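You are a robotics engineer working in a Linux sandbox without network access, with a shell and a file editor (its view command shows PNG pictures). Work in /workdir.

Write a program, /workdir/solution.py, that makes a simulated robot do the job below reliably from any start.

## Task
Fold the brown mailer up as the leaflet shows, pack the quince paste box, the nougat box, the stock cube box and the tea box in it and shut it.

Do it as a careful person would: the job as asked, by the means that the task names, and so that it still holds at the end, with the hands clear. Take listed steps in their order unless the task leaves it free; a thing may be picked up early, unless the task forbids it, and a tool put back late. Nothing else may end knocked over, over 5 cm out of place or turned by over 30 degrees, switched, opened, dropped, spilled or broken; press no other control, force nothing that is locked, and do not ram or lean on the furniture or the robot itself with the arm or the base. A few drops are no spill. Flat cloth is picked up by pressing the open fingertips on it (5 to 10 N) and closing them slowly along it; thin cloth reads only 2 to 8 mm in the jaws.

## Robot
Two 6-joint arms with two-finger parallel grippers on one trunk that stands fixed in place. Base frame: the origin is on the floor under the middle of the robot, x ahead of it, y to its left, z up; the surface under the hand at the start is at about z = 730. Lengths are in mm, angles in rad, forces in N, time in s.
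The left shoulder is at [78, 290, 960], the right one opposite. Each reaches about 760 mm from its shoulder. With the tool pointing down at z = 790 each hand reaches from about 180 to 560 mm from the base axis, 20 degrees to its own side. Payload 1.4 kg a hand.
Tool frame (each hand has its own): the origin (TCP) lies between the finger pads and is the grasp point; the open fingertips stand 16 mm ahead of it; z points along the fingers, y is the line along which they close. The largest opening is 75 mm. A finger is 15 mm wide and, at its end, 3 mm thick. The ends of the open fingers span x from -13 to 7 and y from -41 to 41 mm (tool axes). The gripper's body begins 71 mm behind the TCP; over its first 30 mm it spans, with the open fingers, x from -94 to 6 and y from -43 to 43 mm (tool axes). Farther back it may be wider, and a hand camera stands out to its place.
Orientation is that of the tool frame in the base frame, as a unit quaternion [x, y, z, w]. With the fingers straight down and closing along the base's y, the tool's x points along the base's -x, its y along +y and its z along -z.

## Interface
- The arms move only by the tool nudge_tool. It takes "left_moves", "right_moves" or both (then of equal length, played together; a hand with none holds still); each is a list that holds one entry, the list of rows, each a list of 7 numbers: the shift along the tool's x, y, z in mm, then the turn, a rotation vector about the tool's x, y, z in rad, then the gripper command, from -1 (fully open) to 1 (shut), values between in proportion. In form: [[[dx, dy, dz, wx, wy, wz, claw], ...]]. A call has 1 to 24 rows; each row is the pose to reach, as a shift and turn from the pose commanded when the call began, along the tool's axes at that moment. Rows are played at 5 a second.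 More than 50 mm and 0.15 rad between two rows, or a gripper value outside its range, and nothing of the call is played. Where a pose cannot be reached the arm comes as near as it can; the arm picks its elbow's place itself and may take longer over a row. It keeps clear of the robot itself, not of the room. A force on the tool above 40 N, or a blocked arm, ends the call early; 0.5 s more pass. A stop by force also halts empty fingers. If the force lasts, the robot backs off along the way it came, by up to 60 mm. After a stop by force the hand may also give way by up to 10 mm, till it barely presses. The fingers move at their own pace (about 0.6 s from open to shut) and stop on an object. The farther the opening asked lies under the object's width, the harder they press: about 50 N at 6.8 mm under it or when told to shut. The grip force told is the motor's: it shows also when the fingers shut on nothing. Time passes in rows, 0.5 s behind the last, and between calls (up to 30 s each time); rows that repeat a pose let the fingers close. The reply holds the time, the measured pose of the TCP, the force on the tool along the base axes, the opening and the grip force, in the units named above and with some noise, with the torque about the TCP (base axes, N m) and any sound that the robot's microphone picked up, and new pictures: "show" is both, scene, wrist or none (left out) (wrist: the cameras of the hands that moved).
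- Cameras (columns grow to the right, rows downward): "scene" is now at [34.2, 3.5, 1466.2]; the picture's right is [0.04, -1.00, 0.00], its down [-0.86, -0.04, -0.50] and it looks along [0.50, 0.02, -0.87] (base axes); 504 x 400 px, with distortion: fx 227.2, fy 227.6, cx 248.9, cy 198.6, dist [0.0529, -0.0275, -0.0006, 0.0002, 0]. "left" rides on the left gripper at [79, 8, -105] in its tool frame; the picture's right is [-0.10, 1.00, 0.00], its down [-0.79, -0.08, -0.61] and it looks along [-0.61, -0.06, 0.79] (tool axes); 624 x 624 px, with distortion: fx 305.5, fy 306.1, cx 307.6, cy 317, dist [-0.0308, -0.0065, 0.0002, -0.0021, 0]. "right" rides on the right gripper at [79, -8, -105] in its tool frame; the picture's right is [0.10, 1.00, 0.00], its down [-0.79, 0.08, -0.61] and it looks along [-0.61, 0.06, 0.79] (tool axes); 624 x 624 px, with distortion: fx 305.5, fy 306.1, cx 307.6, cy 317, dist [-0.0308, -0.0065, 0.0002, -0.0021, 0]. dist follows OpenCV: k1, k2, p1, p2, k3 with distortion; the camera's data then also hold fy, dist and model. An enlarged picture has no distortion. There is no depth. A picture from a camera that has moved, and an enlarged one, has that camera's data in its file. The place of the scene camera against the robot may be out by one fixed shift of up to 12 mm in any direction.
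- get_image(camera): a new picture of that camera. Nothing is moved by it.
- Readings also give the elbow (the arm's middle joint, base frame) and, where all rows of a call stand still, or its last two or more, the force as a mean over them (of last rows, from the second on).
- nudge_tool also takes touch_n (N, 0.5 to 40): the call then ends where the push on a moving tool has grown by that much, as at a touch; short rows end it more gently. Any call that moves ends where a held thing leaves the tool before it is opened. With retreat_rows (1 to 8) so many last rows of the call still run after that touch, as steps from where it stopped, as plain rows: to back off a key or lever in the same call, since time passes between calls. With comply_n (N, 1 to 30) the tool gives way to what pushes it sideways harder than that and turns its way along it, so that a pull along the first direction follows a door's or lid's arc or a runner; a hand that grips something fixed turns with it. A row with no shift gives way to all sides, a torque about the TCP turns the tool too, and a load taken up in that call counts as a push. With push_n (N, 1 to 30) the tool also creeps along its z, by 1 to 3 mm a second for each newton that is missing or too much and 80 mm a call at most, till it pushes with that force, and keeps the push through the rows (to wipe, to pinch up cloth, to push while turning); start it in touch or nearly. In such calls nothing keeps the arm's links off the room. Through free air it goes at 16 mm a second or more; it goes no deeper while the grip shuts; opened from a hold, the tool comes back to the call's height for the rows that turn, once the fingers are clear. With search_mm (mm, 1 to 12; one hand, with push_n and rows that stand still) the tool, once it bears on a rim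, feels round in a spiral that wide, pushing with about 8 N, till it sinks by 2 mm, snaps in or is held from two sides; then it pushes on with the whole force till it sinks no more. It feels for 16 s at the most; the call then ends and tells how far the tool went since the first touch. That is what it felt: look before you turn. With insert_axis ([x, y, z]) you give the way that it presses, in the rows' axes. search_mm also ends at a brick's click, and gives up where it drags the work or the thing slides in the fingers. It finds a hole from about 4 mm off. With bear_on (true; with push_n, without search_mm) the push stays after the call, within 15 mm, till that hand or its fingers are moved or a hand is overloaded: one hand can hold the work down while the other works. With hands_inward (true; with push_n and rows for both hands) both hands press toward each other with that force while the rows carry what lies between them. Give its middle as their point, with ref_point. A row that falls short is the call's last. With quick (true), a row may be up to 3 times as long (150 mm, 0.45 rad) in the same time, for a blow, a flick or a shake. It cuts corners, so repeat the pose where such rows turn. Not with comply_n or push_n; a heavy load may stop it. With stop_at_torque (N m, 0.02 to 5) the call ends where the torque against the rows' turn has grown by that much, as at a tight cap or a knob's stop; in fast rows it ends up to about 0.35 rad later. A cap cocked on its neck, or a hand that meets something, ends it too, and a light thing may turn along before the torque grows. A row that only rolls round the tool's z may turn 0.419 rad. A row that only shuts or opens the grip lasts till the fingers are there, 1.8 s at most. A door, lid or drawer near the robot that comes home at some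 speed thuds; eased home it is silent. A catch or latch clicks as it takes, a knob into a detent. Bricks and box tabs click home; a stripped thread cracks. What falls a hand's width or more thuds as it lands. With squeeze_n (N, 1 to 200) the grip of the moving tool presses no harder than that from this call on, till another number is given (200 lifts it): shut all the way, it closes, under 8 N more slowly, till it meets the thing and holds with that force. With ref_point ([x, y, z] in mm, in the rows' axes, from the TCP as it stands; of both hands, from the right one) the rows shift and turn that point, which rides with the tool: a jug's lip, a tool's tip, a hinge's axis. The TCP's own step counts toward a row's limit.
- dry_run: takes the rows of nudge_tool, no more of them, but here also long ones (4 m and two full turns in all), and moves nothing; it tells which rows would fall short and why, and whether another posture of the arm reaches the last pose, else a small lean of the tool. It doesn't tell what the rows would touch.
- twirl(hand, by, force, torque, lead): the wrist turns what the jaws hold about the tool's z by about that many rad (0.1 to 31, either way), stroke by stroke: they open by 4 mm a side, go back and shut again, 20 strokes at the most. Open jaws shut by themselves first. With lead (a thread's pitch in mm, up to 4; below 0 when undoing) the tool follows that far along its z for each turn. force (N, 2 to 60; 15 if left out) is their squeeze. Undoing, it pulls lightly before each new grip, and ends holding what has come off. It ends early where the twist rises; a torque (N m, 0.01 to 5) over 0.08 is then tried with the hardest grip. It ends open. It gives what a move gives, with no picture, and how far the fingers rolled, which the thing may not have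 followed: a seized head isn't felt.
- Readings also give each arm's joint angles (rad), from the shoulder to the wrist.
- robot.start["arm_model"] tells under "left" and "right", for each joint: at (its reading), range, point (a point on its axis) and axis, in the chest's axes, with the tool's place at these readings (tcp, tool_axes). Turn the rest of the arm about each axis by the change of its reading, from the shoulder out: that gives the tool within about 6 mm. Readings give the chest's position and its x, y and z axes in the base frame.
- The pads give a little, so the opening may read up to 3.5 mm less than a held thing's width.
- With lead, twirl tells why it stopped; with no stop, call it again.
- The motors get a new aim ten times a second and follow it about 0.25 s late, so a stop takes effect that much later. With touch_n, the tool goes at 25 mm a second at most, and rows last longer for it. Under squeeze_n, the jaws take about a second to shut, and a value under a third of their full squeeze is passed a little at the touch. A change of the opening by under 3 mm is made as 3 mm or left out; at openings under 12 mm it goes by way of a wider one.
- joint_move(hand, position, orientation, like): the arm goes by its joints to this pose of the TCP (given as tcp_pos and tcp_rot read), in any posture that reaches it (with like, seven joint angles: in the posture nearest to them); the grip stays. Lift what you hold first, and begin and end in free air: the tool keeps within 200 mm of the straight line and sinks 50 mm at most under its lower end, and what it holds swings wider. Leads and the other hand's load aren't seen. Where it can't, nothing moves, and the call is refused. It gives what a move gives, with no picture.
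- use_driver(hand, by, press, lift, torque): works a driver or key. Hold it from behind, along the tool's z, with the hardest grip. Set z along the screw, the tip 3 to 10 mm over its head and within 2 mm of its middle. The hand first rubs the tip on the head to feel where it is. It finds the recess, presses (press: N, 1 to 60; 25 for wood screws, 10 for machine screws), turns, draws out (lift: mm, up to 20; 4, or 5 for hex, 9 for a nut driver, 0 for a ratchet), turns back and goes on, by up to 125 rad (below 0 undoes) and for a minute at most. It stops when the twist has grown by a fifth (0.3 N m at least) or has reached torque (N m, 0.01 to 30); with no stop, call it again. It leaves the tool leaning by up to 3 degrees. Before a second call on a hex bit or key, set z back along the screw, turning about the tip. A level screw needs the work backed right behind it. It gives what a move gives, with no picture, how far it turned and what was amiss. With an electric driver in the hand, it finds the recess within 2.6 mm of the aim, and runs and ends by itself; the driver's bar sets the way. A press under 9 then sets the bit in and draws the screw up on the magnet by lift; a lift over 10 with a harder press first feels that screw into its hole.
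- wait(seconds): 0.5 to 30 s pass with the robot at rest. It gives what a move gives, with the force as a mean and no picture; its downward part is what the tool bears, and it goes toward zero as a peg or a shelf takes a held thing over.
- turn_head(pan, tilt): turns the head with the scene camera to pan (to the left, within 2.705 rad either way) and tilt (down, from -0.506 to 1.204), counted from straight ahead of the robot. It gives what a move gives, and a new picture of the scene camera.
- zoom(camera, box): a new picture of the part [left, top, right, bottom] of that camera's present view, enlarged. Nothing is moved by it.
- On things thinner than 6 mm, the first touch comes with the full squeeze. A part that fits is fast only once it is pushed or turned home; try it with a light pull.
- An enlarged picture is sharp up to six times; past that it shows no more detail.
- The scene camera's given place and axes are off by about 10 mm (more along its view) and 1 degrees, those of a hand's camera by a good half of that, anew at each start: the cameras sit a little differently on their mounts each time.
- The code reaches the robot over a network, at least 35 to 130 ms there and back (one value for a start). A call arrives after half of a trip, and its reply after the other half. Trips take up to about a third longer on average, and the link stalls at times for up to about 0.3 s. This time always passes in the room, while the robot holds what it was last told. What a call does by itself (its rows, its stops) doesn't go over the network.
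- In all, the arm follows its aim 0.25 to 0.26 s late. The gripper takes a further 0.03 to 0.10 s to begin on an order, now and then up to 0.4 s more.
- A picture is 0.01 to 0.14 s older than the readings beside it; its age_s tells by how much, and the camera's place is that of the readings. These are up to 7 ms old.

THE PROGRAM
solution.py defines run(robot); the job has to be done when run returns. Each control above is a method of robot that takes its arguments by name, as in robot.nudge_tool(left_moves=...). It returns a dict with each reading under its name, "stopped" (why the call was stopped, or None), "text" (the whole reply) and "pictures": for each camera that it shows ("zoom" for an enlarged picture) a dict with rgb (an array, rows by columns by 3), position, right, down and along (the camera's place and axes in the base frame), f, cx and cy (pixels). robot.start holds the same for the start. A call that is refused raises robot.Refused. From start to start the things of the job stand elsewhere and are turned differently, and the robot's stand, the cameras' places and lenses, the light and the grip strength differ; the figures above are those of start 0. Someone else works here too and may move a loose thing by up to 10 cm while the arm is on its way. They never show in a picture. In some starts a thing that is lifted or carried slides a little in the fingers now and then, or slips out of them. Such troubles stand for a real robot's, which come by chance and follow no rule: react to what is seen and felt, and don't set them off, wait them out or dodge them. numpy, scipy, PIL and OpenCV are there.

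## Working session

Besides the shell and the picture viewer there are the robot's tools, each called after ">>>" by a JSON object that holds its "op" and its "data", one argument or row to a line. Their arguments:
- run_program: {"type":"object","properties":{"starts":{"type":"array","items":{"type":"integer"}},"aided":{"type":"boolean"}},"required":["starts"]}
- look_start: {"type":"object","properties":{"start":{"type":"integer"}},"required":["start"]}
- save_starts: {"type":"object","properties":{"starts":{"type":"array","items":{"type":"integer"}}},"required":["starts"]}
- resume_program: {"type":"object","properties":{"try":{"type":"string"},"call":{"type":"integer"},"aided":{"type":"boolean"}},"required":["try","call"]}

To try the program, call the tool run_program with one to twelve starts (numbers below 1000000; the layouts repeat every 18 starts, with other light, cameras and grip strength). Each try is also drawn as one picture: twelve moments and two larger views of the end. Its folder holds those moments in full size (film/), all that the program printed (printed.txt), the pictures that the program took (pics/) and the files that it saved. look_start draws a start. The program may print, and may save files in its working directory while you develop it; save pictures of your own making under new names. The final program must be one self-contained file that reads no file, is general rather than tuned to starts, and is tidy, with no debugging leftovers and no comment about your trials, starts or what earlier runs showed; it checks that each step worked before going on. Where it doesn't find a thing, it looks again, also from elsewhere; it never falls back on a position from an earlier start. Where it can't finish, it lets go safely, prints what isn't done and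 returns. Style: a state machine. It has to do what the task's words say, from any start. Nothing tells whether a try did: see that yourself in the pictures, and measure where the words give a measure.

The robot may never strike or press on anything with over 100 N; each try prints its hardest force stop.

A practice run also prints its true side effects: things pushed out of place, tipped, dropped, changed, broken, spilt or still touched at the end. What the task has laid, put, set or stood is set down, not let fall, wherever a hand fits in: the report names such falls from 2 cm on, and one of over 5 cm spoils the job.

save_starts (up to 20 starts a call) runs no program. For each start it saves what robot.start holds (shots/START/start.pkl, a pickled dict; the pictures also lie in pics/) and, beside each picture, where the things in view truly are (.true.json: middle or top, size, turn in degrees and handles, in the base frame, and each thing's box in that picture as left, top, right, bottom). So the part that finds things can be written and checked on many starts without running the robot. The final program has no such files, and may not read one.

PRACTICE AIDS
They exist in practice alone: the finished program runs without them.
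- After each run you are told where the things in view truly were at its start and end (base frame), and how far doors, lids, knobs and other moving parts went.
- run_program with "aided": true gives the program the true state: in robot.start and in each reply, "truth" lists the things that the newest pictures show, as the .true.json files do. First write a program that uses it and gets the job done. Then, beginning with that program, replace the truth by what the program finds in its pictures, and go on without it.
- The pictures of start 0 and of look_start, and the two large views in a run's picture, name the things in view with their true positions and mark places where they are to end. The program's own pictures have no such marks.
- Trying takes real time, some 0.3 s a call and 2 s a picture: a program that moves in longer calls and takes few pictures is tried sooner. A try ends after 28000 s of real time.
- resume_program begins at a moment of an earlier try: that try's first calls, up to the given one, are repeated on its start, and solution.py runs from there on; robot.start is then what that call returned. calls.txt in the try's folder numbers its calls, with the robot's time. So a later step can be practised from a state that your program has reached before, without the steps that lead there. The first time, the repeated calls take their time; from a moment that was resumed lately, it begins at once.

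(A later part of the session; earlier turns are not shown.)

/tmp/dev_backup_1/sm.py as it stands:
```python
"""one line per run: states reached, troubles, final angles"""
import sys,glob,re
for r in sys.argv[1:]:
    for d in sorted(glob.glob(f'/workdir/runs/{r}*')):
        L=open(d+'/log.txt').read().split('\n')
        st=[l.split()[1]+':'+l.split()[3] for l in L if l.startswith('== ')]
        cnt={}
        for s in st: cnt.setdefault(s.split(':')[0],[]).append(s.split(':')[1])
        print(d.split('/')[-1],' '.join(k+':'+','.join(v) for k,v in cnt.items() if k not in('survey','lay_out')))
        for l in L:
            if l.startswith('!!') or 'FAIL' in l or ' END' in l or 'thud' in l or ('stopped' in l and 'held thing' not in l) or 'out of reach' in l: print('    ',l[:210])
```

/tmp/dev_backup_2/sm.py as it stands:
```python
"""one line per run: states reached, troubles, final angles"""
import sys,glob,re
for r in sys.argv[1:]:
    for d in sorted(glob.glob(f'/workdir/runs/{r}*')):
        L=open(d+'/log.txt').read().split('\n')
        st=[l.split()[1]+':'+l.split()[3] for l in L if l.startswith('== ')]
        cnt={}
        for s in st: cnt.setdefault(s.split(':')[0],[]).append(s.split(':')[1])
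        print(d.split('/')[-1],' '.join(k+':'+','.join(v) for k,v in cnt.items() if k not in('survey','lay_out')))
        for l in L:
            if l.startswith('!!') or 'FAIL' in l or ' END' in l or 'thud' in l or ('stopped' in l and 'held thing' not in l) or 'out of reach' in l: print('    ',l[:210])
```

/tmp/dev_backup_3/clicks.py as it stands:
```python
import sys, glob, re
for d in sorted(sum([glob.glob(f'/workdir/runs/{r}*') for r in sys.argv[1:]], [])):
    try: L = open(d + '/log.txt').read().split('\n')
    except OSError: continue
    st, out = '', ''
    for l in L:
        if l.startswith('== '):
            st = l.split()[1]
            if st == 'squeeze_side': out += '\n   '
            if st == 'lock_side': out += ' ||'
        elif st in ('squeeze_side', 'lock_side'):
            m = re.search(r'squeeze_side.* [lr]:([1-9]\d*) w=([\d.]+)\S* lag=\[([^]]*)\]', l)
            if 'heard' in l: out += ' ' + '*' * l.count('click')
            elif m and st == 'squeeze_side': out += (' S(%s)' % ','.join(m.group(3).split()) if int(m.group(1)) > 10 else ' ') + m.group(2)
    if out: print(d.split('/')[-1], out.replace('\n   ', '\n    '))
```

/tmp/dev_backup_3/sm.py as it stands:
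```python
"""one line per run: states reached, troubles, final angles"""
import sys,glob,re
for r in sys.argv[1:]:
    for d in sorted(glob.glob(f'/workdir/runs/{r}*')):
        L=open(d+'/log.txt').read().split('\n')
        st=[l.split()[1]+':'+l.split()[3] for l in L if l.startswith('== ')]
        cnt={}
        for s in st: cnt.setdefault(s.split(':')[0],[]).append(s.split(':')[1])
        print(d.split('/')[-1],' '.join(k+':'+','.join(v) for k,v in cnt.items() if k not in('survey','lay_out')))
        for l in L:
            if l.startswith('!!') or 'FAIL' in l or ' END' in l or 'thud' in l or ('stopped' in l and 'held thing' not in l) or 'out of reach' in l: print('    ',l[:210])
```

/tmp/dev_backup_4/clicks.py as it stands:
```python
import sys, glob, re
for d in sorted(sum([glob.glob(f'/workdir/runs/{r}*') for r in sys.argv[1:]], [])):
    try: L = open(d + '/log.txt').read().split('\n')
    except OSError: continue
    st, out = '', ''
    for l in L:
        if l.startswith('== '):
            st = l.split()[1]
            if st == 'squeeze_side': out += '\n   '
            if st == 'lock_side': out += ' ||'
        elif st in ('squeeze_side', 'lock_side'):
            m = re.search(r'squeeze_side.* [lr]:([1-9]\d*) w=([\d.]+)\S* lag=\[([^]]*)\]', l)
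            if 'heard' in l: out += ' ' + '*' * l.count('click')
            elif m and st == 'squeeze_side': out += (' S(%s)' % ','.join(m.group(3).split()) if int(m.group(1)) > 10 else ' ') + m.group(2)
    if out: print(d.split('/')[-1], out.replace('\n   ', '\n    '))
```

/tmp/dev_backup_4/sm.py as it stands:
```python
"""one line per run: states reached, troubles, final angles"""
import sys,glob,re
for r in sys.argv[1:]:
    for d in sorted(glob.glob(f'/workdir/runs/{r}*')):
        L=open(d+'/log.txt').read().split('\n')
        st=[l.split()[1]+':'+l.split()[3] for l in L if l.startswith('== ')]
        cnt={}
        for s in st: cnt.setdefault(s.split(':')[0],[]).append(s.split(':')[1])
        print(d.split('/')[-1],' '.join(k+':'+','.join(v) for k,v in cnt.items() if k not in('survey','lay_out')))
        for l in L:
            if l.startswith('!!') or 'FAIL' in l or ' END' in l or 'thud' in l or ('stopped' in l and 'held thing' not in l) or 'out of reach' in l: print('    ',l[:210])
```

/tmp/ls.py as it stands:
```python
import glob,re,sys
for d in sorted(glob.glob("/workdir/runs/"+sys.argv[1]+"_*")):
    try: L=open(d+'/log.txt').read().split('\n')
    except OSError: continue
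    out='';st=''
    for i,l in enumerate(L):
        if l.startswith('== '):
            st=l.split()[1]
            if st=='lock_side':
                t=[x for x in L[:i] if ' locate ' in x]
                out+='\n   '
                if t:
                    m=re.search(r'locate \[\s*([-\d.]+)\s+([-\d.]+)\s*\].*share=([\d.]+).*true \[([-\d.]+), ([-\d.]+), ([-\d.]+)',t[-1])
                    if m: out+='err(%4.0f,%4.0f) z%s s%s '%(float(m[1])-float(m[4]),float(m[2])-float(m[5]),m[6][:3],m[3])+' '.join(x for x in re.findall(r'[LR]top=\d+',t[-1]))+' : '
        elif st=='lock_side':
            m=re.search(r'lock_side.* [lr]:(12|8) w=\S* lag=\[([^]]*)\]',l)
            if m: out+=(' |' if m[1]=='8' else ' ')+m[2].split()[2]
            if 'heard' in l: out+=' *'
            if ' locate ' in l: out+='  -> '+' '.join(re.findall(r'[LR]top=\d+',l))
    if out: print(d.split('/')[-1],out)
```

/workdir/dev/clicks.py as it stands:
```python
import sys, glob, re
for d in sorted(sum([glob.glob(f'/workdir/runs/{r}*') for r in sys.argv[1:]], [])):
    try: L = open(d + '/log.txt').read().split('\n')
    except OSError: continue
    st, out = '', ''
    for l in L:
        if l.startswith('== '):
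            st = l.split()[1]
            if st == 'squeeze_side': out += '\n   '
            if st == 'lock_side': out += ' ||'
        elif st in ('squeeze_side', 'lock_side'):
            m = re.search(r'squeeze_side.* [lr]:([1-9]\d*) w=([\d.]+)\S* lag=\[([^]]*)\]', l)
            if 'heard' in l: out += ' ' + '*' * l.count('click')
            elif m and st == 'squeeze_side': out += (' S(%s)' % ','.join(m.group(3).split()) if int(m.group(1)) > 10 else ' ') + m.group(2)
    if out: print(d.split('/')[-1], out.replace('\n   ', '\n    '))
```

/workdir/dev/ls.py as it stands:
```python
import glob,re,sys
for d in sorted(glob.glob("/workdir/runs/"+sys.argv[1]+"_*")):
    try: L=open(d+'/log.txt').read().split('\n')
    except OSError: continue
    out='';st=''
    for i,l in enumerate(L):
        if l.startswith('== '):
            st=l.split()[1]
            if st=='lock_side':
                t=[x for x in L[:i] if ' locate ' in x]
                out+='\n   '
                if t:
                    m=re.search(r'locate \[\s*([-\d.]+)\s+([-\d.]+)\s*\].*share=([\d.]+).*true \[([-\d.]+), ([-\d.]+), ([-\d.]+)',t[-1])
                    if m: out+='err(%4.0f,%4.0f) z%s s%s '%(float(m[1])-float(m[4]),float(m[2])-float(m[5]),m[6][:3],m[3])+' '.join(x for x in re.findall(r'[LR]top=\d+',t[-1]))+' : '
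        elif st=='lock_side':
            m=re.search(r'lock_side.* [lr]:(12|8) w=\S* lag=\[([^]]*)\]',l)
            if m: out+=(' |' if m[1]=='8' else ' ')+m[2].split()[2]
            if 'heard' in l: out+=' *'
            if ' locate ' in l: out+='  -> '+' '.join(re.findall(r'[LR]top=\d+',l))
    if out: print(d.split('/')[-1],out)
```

>>> {"op": "run_program", "data": {
  "starts": [83,84,86,91,75,77],
  "aided": true
}}

```text
start 83: the program ran to its end; ended at 812 s after 382 calls; force stops 0; side effects: none; picture: runs/142_start83/film.png
truly, at the start (base frame, mm): brown mailer middle [392.0, 9.0, 731.0], turned -80.0 degrees; quince paste box middle [584.0, 423.0, 739.0], turned 153.0 degrees; brown mailer inside top [396.0, 10.0, 733.0], turned -80.0 degrees; nougat box middle [426.0, -305.0, 739.0], turned -129.0 degrees; stock cube box middle [591.0, 259.0, 739.0], turned -99.0 degrees; tea box middle [580.0, -180.0, 739.0], turned -139.0 degrees; brown mailer left wall top middle [365.0, 166.0, 731.0], turned to 0.0 degrees (shut 90.0, open 0.0); brown mailer left outer wall middle [370.0, 135.0, 731.0], turned to -0.0 degrees (shut 90.0, open 0.0); brown mailer left inner wall middle [360.0, 197.0, 731.0], turned to 0.0 degrees (shut 90.0, open 0.0); brown mailer left front ear middle [289.0, 113.0, 731.0], turned to -0.0 degrees (shut 90.0, open 0.0); brown mailer left back ear middle [454.0, 142.0, 731.0], turned to 0.0 degrees (shut 90.0, open 0.0); brown mailer front wall middle [309.0, -5.0, 731.0], turned to 0.0 degrees (shut 90.0, open 0.0); brown mailer back wall middle [476.0, 24.0, 731.0], turned to -0.0 degrees (shut 90.0, open 0.0); brown mailer left lid wing middle [541.0, 145.0, 731.0], turned to 0.0 degrees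 (shut 90.0, open 0.0); brown mailer right front ear middle [330.0, -123.0, 731.0], turned to -0.0 degrees (shut 90.0, open 0.0); brown mailer lid middle [558.0, 38.0, 731.0], turned to -0.0 degrees (shut 90.0, open 0.0)
truly, at the end (base frame, mm): brown mailer middle [399.0, -1.0, 731.0], turned -94.0 degrees; stock cube box middle [427.0, -9.0, 761.0], turned 86.0 degrees; brown mailer right wall top middle [393.0, -96.0, 788.0], turned to 91.6 degrees (shut 90.0, open 0.0); brown mailer left wall top middle [405.0, 94.0, 788.0], turned to 92.3 degrees (shut 90.0, open 0.0); brown mailer right front ear middle [361.0, -94.0, 759.0], turned to 89.5 degrees (shut 90.0, open 0.0); brown mailer right outer wall middle [393.0, -99.0, 760.0], turned to 89.5 degrees (shut 90.0, open 0.0); brown mailer left front ear middle [373.0, 96.0, 759.0], turned to 89.5 degrees (shut 90.0, open 0.0); brown mailer right inner wall middle [393.0, -92.0, 760.0], turned to 87.7 degrees (shut 90.0, open 0.0); brown mailer left outer wall middle [405.0, 97.0, 760.0], turned to 89.5 degrees (shut 90.0, open 0.0); brown mailer right lid wing middle [393.0, -88.0, 765.0], turned to 90.1 degrees (shut 90.0, open 0.0); brown mailer left inner wall middle [405.0, 90.0, 760.0], turned to 87.0 degrees (shut 90.0, open 0.0); brown mailer left lid wing middle [404.0, 86.0, 765.0], turned to 88.9 degrees (shut 90.0, open 0.0)
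truly, parts that move: brown mailer left wall top turns from 90 (shut) to 0 (open) degrees: 0 at the start, 0 to 98.4 on the way, 92.3 at the end; brown mailer left outer wall turns from 90 (shut) to 0 (open) degrees: -0 at the start, -5.1 to 90.6 on the way, 89.5 at the end; brown mailer left inner wall turns from 90 (shut) to 0 (open) degrees: 0 at the start, 0 to 112 on the way, 87 at the end; brown mailer left front ear turns from 90 (shut) to 0 (open) degrees: -0 at the start, -0 to 94 on the way, 89.5 at the end; brown mailer left back ear turns from 90 (shut) to 0 (open) degrees: 0 at the start, -95.5 to 158.5 on the way, 89.5 at the end; brown mailer front wall turns from 90 (shut) to 0 (open) degrees: 0 at the start, -2.1 to 121.2 on the way, 89.1 at the end; brown mailer back wall turns from 90 (shut) to 0 (open) degrees: -0 at the start, -0 to 138.3 on the way, 91.3 at the end; brown mailer left lid wing turns from 90 (shut) to 0 (open) degrees: 0 at the start, -4 to 163.6 on the way, 88.9 at the end
The mailer is folded, packed and shut.

start 84: the program ran to its end; ended at 840 s after 422 calls; force stops 0; side effects: none; picture: runs/142_start84/film.png
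truly, at the start (base frame, mm): brown mailer middle [519.0, 24.0, 732.0], turned 49.0 degrees; quince paste box middle [614.0, 389.0, 739.0], turned 148.0 degrees; brown mailer inside top [516.0, 26.0, 733.0], turned 49.0 degrees; nougat box middle [420.0, -191.0, 739.0], turned -179.0 degrees; stock cube box middle [472.0, 487.0, 739.0], turned 33.0 degrees; tea box middle [624.0, -183.0, 739.0], turned -166.0 degrees; brown mailer tuck flap middle [332.0, 187.0, 731.0], turned to 0.0 degrees (shut 90.0, open 0.0); brown mailer lid middle [392.0, 134.0, 732.0], turned to 0.0 degrees (shut 90.0, open 0.0); brown mailer left lid wing middle [321.0, 53.0, 732.0], turned to 0.0 degrees (shut 90.0, open 0.0); brown mailer back wall middle [455.0, 79.0, 732.0], turned to -0.0 degrees (shut 90.0, open 0.0); brown mailer right lid wing middle [462.0, 216.0, 732.0], turned to 0.0 degrees (shut 90.0, open 0.0); brown mailer left back ear middle [378.0, -12.0, 732.0], turned to 0.0 degrees (shut 90.0, open 0.0); brown mailer right back ear middle [535.0, 169.0, 732.0], turned to 0.0 degrees (shut 90.0, open 0.0); brown mailer left outer wall middle [436.0, -72.0, 732.0], turned to 0.0 degrees (shut 90.0, open 0.0); brown mailer left wall top middle [415.0, -96.0, 732.0], turned to 0.0 degrees (shut 90.0, open 0.0); brown mailer left inner wall middle [394.0, -120.0, 732.0], turned to 0.0 degrees (shut 90.0, open 0.0)
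truly, at the end (base frame, mm): brown mailer middle [399.0, 3.0, 731.0], turned -91.0 degrees; stock cube box middle [427.0, 1.0, 761.0], turned -90.0 degrees; brown mailer right wall top middle [398.0, -92.0, 788.0], turned to 91.5 degrees (shut 90.0, open 0.0); brown mailer left wall top middle [401.0, 98.0, 788.0], turned to 92.1 degrees (shut 90.0, open 0.0); brown mailer left front ear middle [369.0, 98.0, 759.0], turned to 89.5 degrees (shut 90.0, open 0.0); brown mailer right front ear middle [366.0, -92.0, 759.0], turned to 89.5 degrees (shut 90.0, open 0.0); brown mailer right outer wall middle [398.0, -96.0, 760.0], turned to 89.5 degrees (shut 90.0, open 0.0); brown mailer left outer wall middle [401.0, 101.0, 760.0], turned to 89.5 degrees (shut 90.0, open 0.0); brown mailer right inner wall middle [398.0, -88.0, 760.0], turned to 87.7 degrees (shut 90.0, open 0.0); brown mailer right lid wing middle [398.0, -84.0, 765.0], turned to 88.9 degrees (shut 90.0, open 0.0); brown mailer left inner wall middle [401.0, 94.0, 760.0], turned to 87.2 degrees (shut 90.0, open 0.0); brown mailer left lid wing middle [401.0, 90.0, 765.0], turned to 88.9 degrees (shut 90.0, open 0.0)
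truly, parts that move: brown mailer tuck flap turns from 90 (shut) to 0 (open) degrees: 0 at the start, 0 to 142.8 on the way, 88.5 at the end; brown mailer lid turns from 90 (shut) to 0 (open) degrees: 0 at the start, -1.4 to 91.1 on the way, 91.1 at the end; brown mailer left lid wing turns from 90 (shut) to 0 (open) degrees: 0 at the start, -4 to 162.1 on the way, 88.9 at the end; brown mailer back wall turns from 90 (shut) to 0 (open) degrees: -0 at the start, -0 to 139.3 on the way, 91.3 at the end; brown mailer right lid wing turns from 90 (shut) to 0 (open) degrees: 0 at the start, -1.2 to 161.8 on the way, 88.9 at the end; brown mailer left back ear turns from 90 (shut) to 0 (open) degrees: 0 at the start, -97.1 to 166.8 on the way, 89.5 at the end; brown mailer right back ear turns from 90 (shut) to 0 (open) degrees: 0 at the start, 0 to 91.4 on the way, 89.5 at the end; brown mailer left outer wall turns from 90 (shut) to 0 (open) degrees: 0 at the start, -7.1 to 90.5 on the way, 89.5 at the end
!! 160 squeeze_side the right side wall has sprung back squeeze_side:1863
squeeze_side: the right side wall has sprung back
!! 310 pack a move was cut short: stopped in row 1 (left hand): the held thing left the tool; the commanded pose is now th pack:1945,fine:2317,play:391
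pack: a move was cut short: stopped in row 1 (left hand): the held thing left the tool; the commanded pose is now the measured one
The mailer is folded, packed and shut.

start 86: the program ran to its end; ended at 598 s after 312 calls; force stops 0; side effects: ob tea broken; picture: runs/142_start86/film.png
truly, at the start (base frame, mm): brown mailer middle [448.0, 68.0, 731.0], turned -90.0 degrees; quince paste box middle [609.0, 252.0, 739.0], turned -175.0 degrees; brown mailer inside top [452.0, 68.0, 733.0], turned -90.0 degrees; nougat box middle [464.0, -359.0, 739.0], turned -113.0 degrees; stock cube box middle [495.0, 337.0, 739.0], turned 114.0 degrees; tea box middle [554.0, -218.0, 739.0], turned 103.0 degrees; brown mailer right front ear middle [364.0, -52.0, 731.0], turned to -0.0 degrees (shut 90.0, open 0.0); brown mailer front wall middle [363.0, 68.0, 731.0], turned to 0.0 degrees (shut 90.0, open 0.0); brown mailer right wall top middle [448.0, -91.0, 731.0], turned to 0.0 degrees (shut 90.0, open 0.0); brown mailer right outer wall middle [448.0, -59.0, 731.0], turned to -0.0 degrees (shut 90.0, open 0.0); brown mailer right inner wall middle [448.0, -122.0, 731.0], turned to 0.0 degrees (shut 90.0, open 0.0); brown mailer left inner wall middle [448.0, 258.0, 731.0], turned to 0.0 degrees (shut 90.0, open 0.0); brown mailer right back ear middle [532.0, -52.0, 731.0], turned to 0.0 degrees (shut 90.0, open 0.0); brown mailer left front ear middle [365.0, 188.0, 731.0], turned to -0.0 degrees (shut 90.0, open 0.0); brown mailer left wall top middle [448.0, 227.0, 731.0], turned to 0.0 degrees (shut 90.0, open 0.0); brown mailer back wall middle [533.0, 68.0, 731.0], turned to -0.0 degrees (shut 90.0, open 0.0)
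truly, at the end (base frame, mm): brown mailer middle [410.0, -18.0, 735.0], turned -96.0 degrees; quince paste box middle [362.0, 434.0, 739.0], turned 179.0 degrees; brown mailer inside top [414.0, -19.0, 736.0], turned -96.0 degrees; nougat box middle [486.0, -439.0, 739.0], turned 179.0 degrees; stock cube box middle [478.0, 434.0, 739.0], turned -1.0 degrees; tea box middle [352.0, -438.0, 739.0], turned -1.0 degrees; brown mailer right wall top middle [397.0, -153.0, 779.0], turned to 42.6 degrees (shut 90.0, open 0.0); brown mailer left inner wall middle [428.0, 171.0, 742.0], turned to 0.0 degrees (shut 90.0, open 0.0); brown mailer right inner wall middle [399.0, -126.0, 791.0], turned to 69.0 degrees (shut 90.0, open 0.0); brown mailer right lid wing middle [488.0, -138.0, 839.0], turned to -0.9 degrees (shut 90.0, open 0.0); brown mailer right outer wall middle [399.0, -134.0, 753.0], turned to 51.6 degrees (shut 90.0, open 0.0); brown mailer right front ear middle [353.0, -112.0, 767.0], turned to 84.7 degrees (shut 90.0, open 0.0); brown mailer left wall top middle [425.0, 140.0, 740.0], turned to 0.5 degrees (shut 90.0, open 0.0); brown mailer left front ear middle [352.0, 107.0, 762.0], turned to 0.0 degrees (shut 90.0, open 0.0); brown mailer right back ear middle [441.0, -119.0, 765.0], turned to 85.8 degrees (shut 90.0, open 0.0); brown mailer left outer wall middle [422.0, 108.0, 739.0], turned to 0.5 degrees (shut 90.0, open 0.0)
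truly, parts that move: brown mailer right front ear turns from 90 (shut) to 0 (open) degrees: -0 at the start, -0 to 92.1 on the way, 84.7 at the end; brown mailer front wall turns from 90 (shut) to 0 (open) degrees: 0 at the start, -3.1 to 120.6 on the way, 61.7 at the end; brown mailer right wall top turns from 90 (shut) to 0 (open) degrees: 0 at the start, -0.1 to 77.3 on the way, 42.6 at the end; brown mailer right outer wall turns from 90 (shut) to 0 (open) degrees: -0 at the start, -2.5 to 90.6 on the way, 51.6 at the end; brown mailer right inner wall turns from 90 (shut) to 0 (open) degrees: 0 at the start, -0.1 to 117.6 on the way, 69 at the end; brown mailer left inner wall turns from 90 (shut) to 0 (open) degrees: 0 at the start, 0 to 0.1 on the way, 0 at the end; brown mailer right back ear turns from 90 (shut) to 0 (open) degrees: 0 at the start, 0 to 92 on the way, 85.8 at the end; brown mailer left front ear turns from 90 (shut) to 0 (open) degrees: -0 at the start, -0 to -0 on the way, 0 at the end
!! 200 squeeze_side the right side wall has sprung back squeeze_side:1863
squeeze_side: the right side wall has sprung back
!! 226 squeeze_side the right side wall has sprung back squeeze_side:1863
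squeeze_side: the right side wall has sprung back
!! 252 squeeze_side the right side wall has sprung back squeeze_side:1863
squeeze_side: the right side wall has sprung back
!! 278 squeeze_side the right side wall has sprung back squeeze_side:1863
squeeze_side: the right side wall has sprung back
!! 304 squeeze_side the right side wall has sprung back squeeze_side:1863
squeeze_side: the right side wall has sprung back
Not done: the step 'squeeze_side' and those after it.

start 91: the program ran to its end; ended at 831 s after 407 calls; force stops 0; side effects: none; picture: runs/142_start91/film.png
truly, at the start (base frame, mm): brown mailer middle [349.0, -27.0, 731.0], turned -55.0 degrees; quince paste box middle [424.0, 271.0, 739.0], turned -38.0 degrees; brown mailer inside top [353.0, -25.0, 733.0], turned -55.0 degrees; nougat box middle [302.0, -347.0, 739.0], turned -103.0 degrees; stock cube box middle [315.0, 303.0, 739.0], turned 126.0 degrees; tea box middle [489.0, -282.0, 739.0], turned 179.0 degrees; brown mailer right front ear middle [351.0, -173.0, 731.0], turned to -0.0 degrees (shut 90.0, open 0.0); brown mailer left outer wall middle [276.0, 77.0, 731.0], turned to -0.0 degrees (shut 90.0, open 0.0); brown mailer left back ear middle [348.0, 119.0, 731.0], turned to 0.0 degrees (shut 90.0, open 0.0); brown mailer left wall top middle [257.0, 103.0, 731.0], turned to 0.0 degrees (shut 90.0, open 0.0); brown mailer left inner wall middle [239.0, 128.0, 731.0], turned to 0.0 degrees (shut 90.0, open 0.0); brown mailer right outer wall middle [423.0, -130.0, 731.0], turned to -0.0 degrees (shut 90.0, open 0.0); brown mailer right wall top middle [441.0, -156.0, 731.0], turned to 0.0 degrees (shut 90.0, open 0.0); brown mailer back wall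 middle [419.0, 22.0, 731.0], turned to -0.0 degrees (shut 90.0, open 0.0); brown mailer right inner wall middle [460.0, -182.0, 731.0], turned to 0.0 degrees (shut 90.0, open 0.0); brown mailer left front ear middle [212.0, 22.0, 731.0], turned to -0.0 degrees (shut 90.0, open 0.0)
truly, at the end (base frame, mm): brown mailer middle [404.0, -1.0, 731.0], turned -91.0 degrees; stock cube box middle [433.0, -5.0, 761.0], turned -91.0 degrees; brown mailer right wall top middle [403.0, -96.0, 788.0], turned to 91.0 degrees (shut 90.0, open 0.0); brown mailer left wall top middle [405.0, 95.0, 788.0], turned to 92.2 degrees (shut 90.0, open 0.0); brown mailer right front ear middle [371.0, -95.0, 759.0], turned to 89.5 degrees (shut 90.0, open 0.0); brown mailer right outer wall middle [403.0, -99.0, 760.0], turned to 89.5 degrees (shut 90.0, open 0.0); brown mailer left outer wall middle [405.0, 98.0, 760.0], turned to 89.5 degrees (shut 90.0, open 0.0); brown mailer right inner wall middle [403.0, -92.0, 760.0], turned to 88.3 degrees (shut 90.0, open 0.0); brown mailer right lid wing middle [404.0, -88.0, 765.0], turned to 89.3 degrees (shut 90.0, open 0.0); brown mailer left inner wall middle [405.0, 91.0, 760.0], turned to 87.1 degrees (shut 90.0, open 0.0); brown mailer left lid wing middle [405.0, 87.0, 765.0], turned to 88.9 degrees (shut 90.0, open 0.0)
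truly, parts that move: brown mailer right front ear turns from 90 (shut) to 0 (open) degrees: -0 at the start, -0 to 92.3 on the way, 89.5 at the end; brown mailer left outer wall turns from 90 (shut) to 0 (open) degrees: -0 at the start, -4.7 to 90.5 on the way, 89.5 at the end; brown mailer left back ear turns from 90 (shut) to 0 (open) degrees: 0 at the start, -97.3 to 161.6 on the way, 89.5 at the end; brown mailer left wall top turns from 90 (shut) to 0 (open) degrees: 0 at the start, 0 to 98 on the way, 92.2 at the end; brown mailer left inner wall turns from 90 (shut) to 0 (open) degrees: 0 at the start, -0.1 to 108.8 on the way, 87.1 at the end; brown mailer right outer wall turns from 90 (shut) to 0 (open) degrees: -0 at the start, -1.9 to 90.6 on the way, 89.5 at the end; brown mailer right wall top turns from 90 (shut) to 0 (open) degrees: 0 at the start, 0 to 92.5 on the way, 91 at the end; brown mailer back wall turns from 90 (shut) to 0 (open) degrees: -0 at the start, -0 to 138.1 on the way, 91.3 at the end
The mailer is folded, packed and shut.

start 75: the program ran to its end; ended at 807 s after 393 calls; force stops 0; side effects: none; picture: runs/142_start75/film.png
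truly, at the start (base frame, mm): brown mailer middle [303.0, 139.0, 731.0], turned -120.0 degrees; quince paste box middle [483.0, 420.0, 739.0], turned 169.0 degrees; brown mailer inside top [307.0, 137.0, 733.0], turned -120.0 degrees; nougat box middle [272.0, -265.0, 739.0], turned -69.0 degrees; stock cube box middle [306.0, 436.0, 739.0], turned -131.0 degrees; tea box middle [496.0, -188.0, 739.0], turned 177.0 degrees; brown mailer right inner wall middle [209.0, -27.0, 731.0], turned to 0.0 degrees (shut 90.0, open 0.0); brown mailer right back ear middle [317.0, -7.0, 731.0], turned to 0.0 degrees (shut 90.0, open 0.0); brown mailer right wall top middle [225.0, 1.0, 731.0], turned to 0.0 degrees (shut 90.0, open 0.0); brown mailer right outer wall middle [240.0, 28.0, 731.0], turned to -0.0 degrees (shut 90.0, open 0.0); brown mailer right lid wing middle [397.0, -39.0, 731.0], turned to 0.0 degrees (shut 90.0, open 0.0); brown mailer right front ear middle [171.0, 76.0, 731.0], turned to -0.0 degrees (shut 90.0, open 0.0); brown mailer back wall middle [377.0, 97.0, 731.0], turned to -0.0 degrees (shut 90.0, open 0.0); brown mailer left front ear middle [289.0, 284.0, 731.0], turned to -0.0 degrees (shut 90.0, open 0.0); brown mailer left outer wall middle [366.0, 249.0, 731.0], turned to -0.0 degrees (shut 90.0, open 0.0); brown mailer left wall top middle [381.0, 277.0, 731.0], turned to 0.0 degrees (shut 90.0, open 0.0)
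truly, at the end (base frame, mm): brown mailer middle [404.0, -6.0, 731.0], turned -91.0 degrees; stock cube box middle [433.0, -7.0, 761.0], turned 89.0 degrees; brown mailer right wall top middle [402.0, -101.0, 788.0], turned to 92.3 degrees (shut 90.0, open 0.0); brown mailer right front ear middle [370.0, -101.0, 759.0], turned to 89.5 degrees (shut 90.0, open 0.0); brown mailer right outer wall middle [402.0, -105.0, 760.0], turned to 89.5 degrees (shut 90.0, open 0.0); brown mailer left wall top middle [406.0, 89.0, 788.0], turned to 91.8 degrees (shut 90.0, open 0.0); brown mailer right inner wall middle [402.0, -98.0, 760.0], turned to 87.0 degrees (shut 90.0, open 0.0); brown mailer right lid wing middle [402.0, -94.0, 765.0], turned to 88.9 degrees (shut 90.0, open 0.0); brown mailer left front ear middle [374.0, 90.0, 759.0], turned to 89.5 degrees (shut 90.0, open 0.0); brown mailer left outer wall middle [406.0, 92.0, 760.0], turned to 89.5 degrees (shut 90.0, open 0.0); brown mailer left inner wall middle [406.0, 85.0, 760.0], turned to 87.5 degrees (shut 90.0, open 0.0)
truly, parts that move: brown mailer right inner wall turns from 90 (shut) to 0 (open) degrees: 0 at the start, -0.1 to 103.1 on the way, 87 at the end; brown mailer right back ear turns from 90 (shut) to 0 (open) degrees: 0 at the start, -95.8 to 160.5 on the way, 89.5 at the end; brown mailer right wall top turns from 90 (shut) to 0 (open) degrees: 0 at the start, -0.2 to 98.3 on the way, 92.3 at the end; brown mailer right outer wall turns from 90 (shut) to 0 (open) degrees: -0 at the start, -2.7 to 90.6 on the way, 89.5 at the end; brown mailer right lid wing turns from 90 (shut) to 0 (open) degrees: 0 at the start, -3.5 to 162.4 on the way, 88.9 at the end; brown mailer right front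 ear turns from 90 (shut) to 0 (open) degrees: -0 at the start, -0 to 94 on the way, 89.5 at the end; brown mailer back wall turns from 90 (shut) to 0 (open) degrees: -0 at the start, -0.1 to 138.3 on the way, 91.3 at the end; brown mailer left front ear turns from 90 (shut) to 0 (open) degrees: -0 at the start, -0 to 91.6 on the way, 89.5 at the end
!! 150 squeeze_side the left side wall has sprung back squeeze_side:1863
squeeze_side: the left side wall has sprung back
The mailer is folded, packed and shut.

start 77: the program ran to its end; ended at 808 s after 393 calls; force stops 0; side effects: none; picture: runs/142_start77/film.png
truly, at the start (base frame, mm): brown mailer middle [449.0, 87.0, 731.0], turned -104.0 degrees; quince paste box middle [547.0, 339.0, 739.0], turned -42.0 degrees; brown mailer inside top [452.0, 86.0, 733.0], turned -104.0 degrees; nougat box middle [398.0, -339.0, 739.0], turned -148.0 degrees; stock cube box middle [327.0, 262.0, 739.0], turned -69.0 degrees; tea box middle [538.0, -157.0, 739.0], turned -119.0 degrees; brown mailer left front ear middle [396.0, 223.0, 731.0], turned to -0.0 degrees (shut 90.0, open 0.0); brown mailer right inner wall middle [403.0, -98.0, 731.0], turned to 0.0 degrees (shut 90.0, open 0.0); brown mailer right front ear middle [338.0, -10.0, 731.0], turned to -0.0 degrees (shut 90.0, open 0.0); brown mailer right wall top middle [410.0, -68.0, 731.0], turned to 0.0 degrees (shut 90.0, open 0.0); brown mailer front wall middle [366.0, 107.0, 731.0], turned to 0.0 degrees (shut 90.0, open 0.0); brown mailer left outer wall middle [479.0, 210.0, 731.0], turned to -0.0 degrees (shut 90.0, open 0.0); brown mailer right outer wall middle [418.0, -37.0, 731.0], turned to -0.0 degrees (shut 90.0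, open 0.0); brown mailer left wall top middle [487.0, 241.0, 731.0], turned to 0.0 degrees (shut 90.0, open 0.0); brown mailer left inner wall middle [494.0, 271.0, 731.0], turned to 0.0 degrees (shut 90.0, open 0.0); brown mailer left back ear middle [559.0, 183.0, 731.0], turned to 0.0 degrees (shut 90.0, open 0.0)
truly, at the end (base frame, mm): brown mailer middle [409.0, 1.0, 731.0], turned -91.0 degrees; stock cube box middle [437.0, 4.0, 761.0], turned 90.0 degrees; brown mailer right wall top middle [406.0, -94.0, 788.0], turned to 92.8 degrees (shut 90.0, open 0.0); brown mailer left wall top middle [411.0, 96.0, 788.0], turned to 91.6 degrees (shut 90.0, open 0.0); brown mailer right front ear middle [374.0, -93.0, 759.0], turned to 89.5 degrees (shut 90.0, open 0.0); brown mailer left front ear middle [379.0, 97.0, 759.0], turned to 89.5 degrees (shut 90.0, open 0.0); brown mailer right outer wall middle [406.0, -97.0, 760.0], turned to 89.5 degrees (shut 90.0, open 0.0); brown mailer left outer wall middle [411.0, 100.0, 760.0], turned to 89.5 degrees (shut 90.0, open 0.0); brown mailer right inner wall middle [406.0, -90.0, 760.0], turned to 86.5 degrees (shut 90.0, open 0.0); brown mailer right lid wing middle [407.0, -86.0, 765.0], turned to 88.9 degrees (shut 90.0, open 0.0); brown mailer left inner wall middle [411.0, 92.0, 760.0], turned to 87.7 degrees (shut 90.0, open 0.0); brown mailer left lid wing middle [411.0, 88.0, 765.0], turned to 88.9 degrees (shut 90.0, open 0.0)
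truly, parts that move: brown mailer left front ear turns from 90 (shut) to 0 (open) degrees: -0 at the start, -0 to 92.6 on the way, 89.5 at the end; brown mailer right inner wall turns from 90 (shut) to 0 (open) degrees: 0 at the start, -0.1 to 103.8 on the way, 86.5 at the end; brown mailer right front ear turns from 90 (shut) to 0 (open) degrees: -0 at the start, -0 to 93.1 on the way, 89.5 at the end; brown mailer right wall top turns from 90 (shut) to 0 (open) degrees: 0 at the start, -0.1 to 98.4 on the way, 92.8 at the end; brown mailer front wall turns from 90 (shut) to 0 (open) degrees: 0 at the start, -2.2 to 121.1 on the way, 89.1 at the end; brown mailer left outer wall turns from 90 (shut) to 0 (open) degrees: -0 at the start, -2.2 to 90.6 on the way, 89.5 at the end; brown mailer right outer wall turns from 90 (shut) to 0 (open) degrees: -0 at the start, -1 to 90.5 on the way, 89.5 at the end; brown mailer left wall top turns from 90 (shut) to 0 (open) degrees: 0 at the start, 0 to 92.6 on the way, 91.6 at the end
The mailer is folded, packed and shut.
```

```bash
cd /workdir/dev; python3 sm.py 142 | cut -c1-260; sed -i 's/1\[23\]\[0-9\]_\*/"+sys.argv[1]+"_*/; s#glob.glob(.\/workdir#glob.glob("/workdir#; s#_\*.))#_*"))#' /tmp/ls.py; cp /tmp/ls.py ls.py; python3 ls.py 142
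```

```text
142_start75 calibrate:6,18 clear:29,44,59 place:67,75 lift:76 walls:85 prop:94 ears:104,205 raise_side:120,219 roll_side:129,226 squeeze_side:130,162,227 recover:151 catch_side:159 lock_side:186,240 pack:260,275,290,305,329 wings:329,349,368 tuck:368 crease:37
     !! squeeze_side Trouble('the left side wall has sprung back') squeeze_side:1863
     [151] FAIL [432.0, -3.0, 732.0] -93.0 0 back=83 front=86 Lfe=85 Rbe=-65
     [393] END [404.0, -6.0, 731.0] -91.0 0 Lfe=90 Linner=88 Louter=90 Ltop=92 Rbe=90 Rfe=90 Rinner=87 Router=90 Rtop=92 Rwing=89
142_start77 calibrate:6,17 clear:28,43,58,73,88 place:96,107,116 lift:117 walls:126 prop:135 ears:145,200 raise_side:159,214 roll_side:166,221 squeeze_side:167,222 lock_side:181,236 pack:259,274,289,304,329 wings:329,349,368 tuck:368 crease:373 shut:377
     [393] END [409.0, 1.0, 731.0] -91.0 0 Lfe=90 Linner=88 Louter=90 Ltop=92 Lwing=89 Rbe=90 Rfe=90 Rinner=86 Router=90 Rtop=93 Rwing=89
142_start83 calibrate:6,17 clear:28,43,58,69,84 place:92,100 lift:101 walls:110 prop:119 ears:129,190 raise_side:143,204 roll_side:150,211 squeeze_side:151,212 lock_side:168,226 pack:249,264,279,294,318 wings:318,338,357 tuck:357 crease:362 shut:366
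     [382] END [399.0, -1.0, 731.0] -94.0 0 Lfe=90 Linner=87 Louter=90 Ltop=92 Lwing=89 Rbe=90 Rfe=90 Rinner=88 Router=90 Rtop=92 Rwing=90
142_start84 calibrate:6,17 clear:28,43,58,73 place:81,89 lift:90 walls:99 prop:108 ears:118,209 raise_side:132,223 roll_side:139,230 squeeze_side:140,172,231 recover:161,311 catch_side:169 lock_side:187,251 pack:271,286,301,318,334,358 wings:358,378,397 tuck:3
     !! squeeze_side Trouble('the right side wall has sprung back') squeeze_side:1863
     [161] FAIL [432.0, -1.0, 732.0] -89.0 0 back=82 front=86 Lbe=-54 Rfe=85
     !! pack Trouble('a move was cut short: stopped in row 1 (left hand): the held thing left the tool; the commanded pose is now the measured one') pack:1945,fine:2317,play:391
     [311] FAIL [423.0, 0.0, 731.0] -62.0 0 Lbe=90 Lfe=90 Linner=87 Louter=90 Ltop=93 Rfe=90
     [422] END [399.0, 3.0, 731.0] -91.0 0 Lfe=90 Linner=87 Louter=90 Ltop=92 Lwing=89 Rfe=90 Rinner=88 Router=90 Rtop=92 Rwing=89
142_start86 calibrate:6,17 clear:28,47,62,77,92,107 place:115,124 lift:125 walls:134 prop:143 ears:153 raise_side:169 roll_side:176 squeeze_side:177,212,238,264,290 recover:201,227,253,279 catch_side:209,235,261,287
     !! squeeze_side Trouble('the right side wall has sprung back') squeeze_side:1863
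     [201] FAIL [421.0, 5.0, 733.0] -90.0 1 back=81 front=88 Lbe=-62 Louter=2 Rfe=85
     !! squeeze_side Trouble('the right side wall has sprung back') squeeze_side:1863
     [227] FAIL [417.0, -1.0, 733.0] -90.0 1 back=79 front=87 Lbe=-59 Rfe=85
     !! squeeze_side Trouble('the right side wall has sprung back') squeeze_side:1863
     [253] FAIL [411.0, -8.0, 735.0] -91.0 2 back=79 front=87 Lbe=-58 Louter=2 Rfe=85
     !! squeeze_side Trouble('the right side wall has sprung back') squeeze_side:1863
     [279] FAIL [407.0, -13.0, 732.0] -92.0 1 back=79 front=87 Lbe=-56 Rfe=85
     !! squeeze_side Trouble('the right side wall has sprung back') squeeze_side:1863
     [305] FAIL [403.0, -20.0, 733.0] -93.0 1 back=78 front=87 Lbe=-55 Rfe=85
     [312] END [410.0, -18.0, 735.0] -96.0 2 Rbe=86 Rfe=85 Rinner=69 Router=52 Rtop=43
142_start91 calibrate:6,17 clear:29,44,59,74,89 place:97,108,116 lift:117 walls:126 prop:135 ears:145,218 raise_side:162,232 roll_side:171,239 squeeze_side:172,240 lock_side:196,254 pack:274,289,304,319,343 wings:343,363,382 tuck:382 crease:387 shut:391
     [407] END [404.0, -1.0, 731.0] -91.0 0 Lfe=90 Linner=87 Louter=90 Ltop=92 Lwing=89 Rfe=90 Rinner=88 Router=90 Rtop=91 Rwing=89
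142_start75 
   err(   0,   2) z734 s0.84  :  |1 -4 |0 -6 |-1 -3 |-13  ->   -> Ltop=93
   err(  -0,   2) z732 s0.86 Ltop=92 :  |1 -1 |1 -2 |0 -5 |-12  -> Ltop=92  -> Ltop=92
142_start77 
   err(  -2,  -2) z733 s0.93  :  |1 -5 |0 -6 |0 -6 |-13  ->   -> Ltop=93
   err(  -0,  -2) z734 s0.82 Ltop=92 :  |0 -2 |0 -6 |0 -4 |-2 -4 |-12  -> Ltop=92  -> Ltop=92
142_start83 
   err(  -2,   0) z732 s0.95  :  |0 -4 |1 -3 |0 -4 |-2 -3 |-15  ->   -> Rtop=93
   err(  -2,  -1) z734 s0.89 Rtop=92 :  |1 -3 |0 -6 |1 -6 |-2 -4 |-13  -> Rtop=92  -> Ltop=93
142_start84 
   err(   1,  -3) z733 s0.93  :  |0 -5 |0 -6 |0 -2 |-2 -4 |-15  ->   -> Rtop=93
   err(   1,  -2) z733 s0.91 Rtop=92 :  |2 -3 |1 -2 |-1 -4 |-13  -> Rtop=92  -> Ltop=93
142_start91 
   err(   2,  -1) z732 s0.84  :  |0 * -3 |1 -3 |-1 1 |-2 -3 |-14  ->   -> Rtop=92
   err(   2,  -1) z733 s0.91 Rtop=92 :  |1 -3 |1 -5 |1 -4 |-12  -> Rtop=92  -> Ltop=93
```

```bash
cd /workdir/dev; grep -v agree ../runs/142_start86/log.txt | sed -n '/== clear call 28/,/== place/p' | grep -v "fit_box [qns].*true" | cut -c1-190 | head -70; python3 clicks.py 142
```

```text
== clear call 28 t=77 cpu=7
[32]   fit_box tea box (array([ 549.7, -215.3,  739.5]), 103.0) | true [554.0, -218.0, 739.0] 103.0 0
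[37]   pick l:15 w=75.0/0 lag=[ 1  3 -2] F=[-1 -6  1]
[38]   park l:13 w=75.0/0 lag=[2 0 0] F=[-1  3  1]
[41]   pick l:16 w=75.0/0 lag=[2 0 3] F=[-2 -5  1]
[42]   pick l:10 w=51.1/56 lag=[ 0 -1  0] F=[-1 -3  1]
[43]   pick l:3 w=51.1/56 lag=[ -1  -7 -11] F=[ 1  2 -2]
[44]   put_aside l:12 w=51.1/56 lag=[ 4 -3 -5] F=[-1  2 -4]
[45]   set_down l:8 w=51.1/57 lag=[ 2 -2  0] F=[1 0 1]
[46]   put_aside l:5 w=75.0/0 lag=[ 2  0 -1] F=[-1  1 -3]
[47]   park l:8 w=75.0/0 lag=[ 3 -1 -1] F=[ 3 -3 -2]
== clear call 47 t=106 cpu=9
[51]   fit_box tea box (array([ 549.8, -215.4,  739.5]), 103.0) | true [554.0, -218.0, 739.0] 103.0 0
[56]   pick r:19 w=75.0/0 lag=[-1  1  1] F=[ 2 -4  0]
[56]   fit_box tea box (array([ 550.1, -214.7,  739.5]), 103.8) | true [554.0, -218.0, 739.0] 103.0 0
   <57> heard: crack
[57]   pick r:10 w=49.0/22 lag=[0 1 0] F=[0 1 2]
[58]   pick r:3 w=49.0/22 lag=[ 1 -1 -3] F=[ 0  0 -2]
[59]   put_aside r:16 w=49.0/22 lag=[1 0 0] F=[ 1  1 -1]
[60]   set_down r:9 w=49.0/22 lag=[ 1 -1  0] F=[-1 -1  1]
[61]   put_aside r:5 w=75.0/0 lag=[-1 -2  0] F=[ 0 -1 -2]
[62]   park r:5 w=75.0/0 lag=[ 0 -1  1] F=[-1  1 -2]
== clear call 62 t=127 cpu=10
[66]   fit_box tea box (array([ 349.4, -436.5,  739.5]), -0.1) | true [352.0, -438.0, 739.0] -1.0 0
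[71]   pick r:13 w=63.9/0 lag=[-4  2 -3] F=[-1 -2  0]
[72]   pick r:10 w=35.3/56 lag=[-2 -1 -2] F=[-1 -2  0]
[73]   pick r:3 w=35.3/56 lag=[-1 -1 -4] F=[-1 -1 -1]
[74]   put_aside r:11 w=35.0/55 lag=[ 0  0 -2] F=[-1 -7  0]
[75]   set_down r:9 w=35.0/55 lag=[1 0 4] F=[0 1 3]
[76]   put_aside r:5 w=60.1/0 lag=[-1 -1 -4] F=[ 0 -2 -1]
[77]   park r:8 w=75.0/0 lag=[1 1 1] F=[1 4 0]
== clear call 77 t=145 cpu=11
[81]   fit_box tea box (array([ 349.4, -436.5,  739.5]), 179.9) | true [352.0, -438.0, 739.0] -1.0 0
[86]   pick l:20 w=75.0/0 lag=[ 0 -1  3] F=[ 1 -2  0]
[87]   pick l:10 w=49.0/56 lag=[ 1 -2 -1] F=[0 0 1]
[88]   pick l:3 w=49.0/56 lag=[ 2  0 -3] F=[-1  3 -3]
[89]   put_aside l:18 w=49.0/56 lag=[ 0 -3 -2] F=[ 2 -3  0]
[90]   set_down l:9 w=49.0/56 lag=[ 0 -1 -1] F=[1 1 1]
[91]   put_aside l:5 w=74.1/0 lag=[ 0 -4 -3] F=[-1  3 -2]
[92]   park l:8 w=74.1/0 lag=[-1 -1  0] F=[-1  2  1]
== clear call 92 t=167 cpu=12
[96]   fit_box tea box (array([ 349.4, -436.5,  739.5]), -0.1) | true [352.0, -438.0, 739.0] -1.0 0
[101]   pick l:8 w=74.1/0 lag=[-1  1  2] F=[0 0 0]
[102]   pick l:10 w=51.1/56 lag=[ 0 -2 -1] F=[ 0 -1  2]
[103]   pick l:3 w=51.1/56 lag=[ 0 -1 -3] F=[ 0  1 -2]
[104]   put_aside l:1 w=51.1/56 lag=[ 1 -1 -3] F=[-2  2 -2]
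[105]   set_down l:9 w=51.1/56 lag=[0 0 0] F=[-1  0  2]
[106]   put_aside l:5 w=75.0/0 lag=[ 1 -1  0] F=[ 0 -1 -2]
[107]   park l:5 w=75.0/0 lag=[-2  0 -2] F=[ 0  2 -1]
== clear call 107 t=181 cpu=14
[111]   fit_box tea box (array([ 349.4, -436.5,  739.5]), 179.9) | true [352.0, -438.0, 739.0] -1.0 0
== place call 115 t=181 cpu=14
142_start75 
     24.3 21.9 19.2 15.1 11.6 S(-3,-5,1)10.3 19.2 16.5 11.9 S(-6,-2,2)10.3 30.2
     24.8 20.2 17.8 14.3 12.2 S(-6,-5,0)10.5 18.9 14.6 12.4 ** S(-10,-6,-1)13.2 30.0 ||
     23.8 23.0 20.2 17.0 ** 11.6 30.5 ||
142_start77 
     24.2 22.7 19.9 16.9 13.0 ** S(-8,-8,-13)13.1 30.0 ||
     24.1 22.8 21.2 18.6 14.3 ** S(4,-4,0)13.3 30.4 ||
142_start83 
     24.6 21.8 19.5 14.4 11.3 ** S(3,-6,-3)12.5 30.4 ||
     24.2 23.4 21.1 16.8 14.0 ** S(-7,-7,-11)13.3 30.0 ||
142_start84 
     23.3 22.1 17.3 16.1 11.5 S(2,-6,-1)10.1 19.2 16.3 12.0 S(5,-4,1)10.1 30.2
     24.7 20.4 19.2 13.4 11.8 S(5,-2,-1)10.3 19.4 16.6 13.0 ** S(10,-5,-3)13.2 30.5 ||
     24.0 21.1 18.7 15.1 12.0 ** S(-3,-3,-12)11.8 29.8 ||
142_start86 
     23.6 20.8 18.3 14.9 12.1 S(3,-7,-16)12.7 18.6 15.8 13.3 S(-1,-4,-1)11.5 30.4
     22.6 22.3 18.9 17.1 13.3 S(3,-4,1)9.9 19.2 17.1 12.1 S(4,-3,-1)10.2 30.1
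     25.1 20.8 18.0 14.6 12.1 S(4,-6,-16)12.4 18.9 14.3 12.4 S(5,-3,-2)11.2 30.1
     23.2 21.7 18.6 17.1 13.3 S(2,-4,-4)11.5 17.1 14.6 12.1 S(3,-4,-3)13.3 30.1
     23.9 20.1 17.4 14.6 12.1 S(5,-7,-14)12.7 18.9 14.3 12.4 S(5,-4,-2)10.2 30.4
142_start91 
     23.4 20.2 17.6 15.5 12.6 S(8,-7,-13)13.3 19.4 16.6 13.0 S(11,-7,-9)13.7 29.5 || **
     24.5 23.8 20.2 16.9 13.3 ** S(-7,-7,-13)13.3 30.2 ||
```

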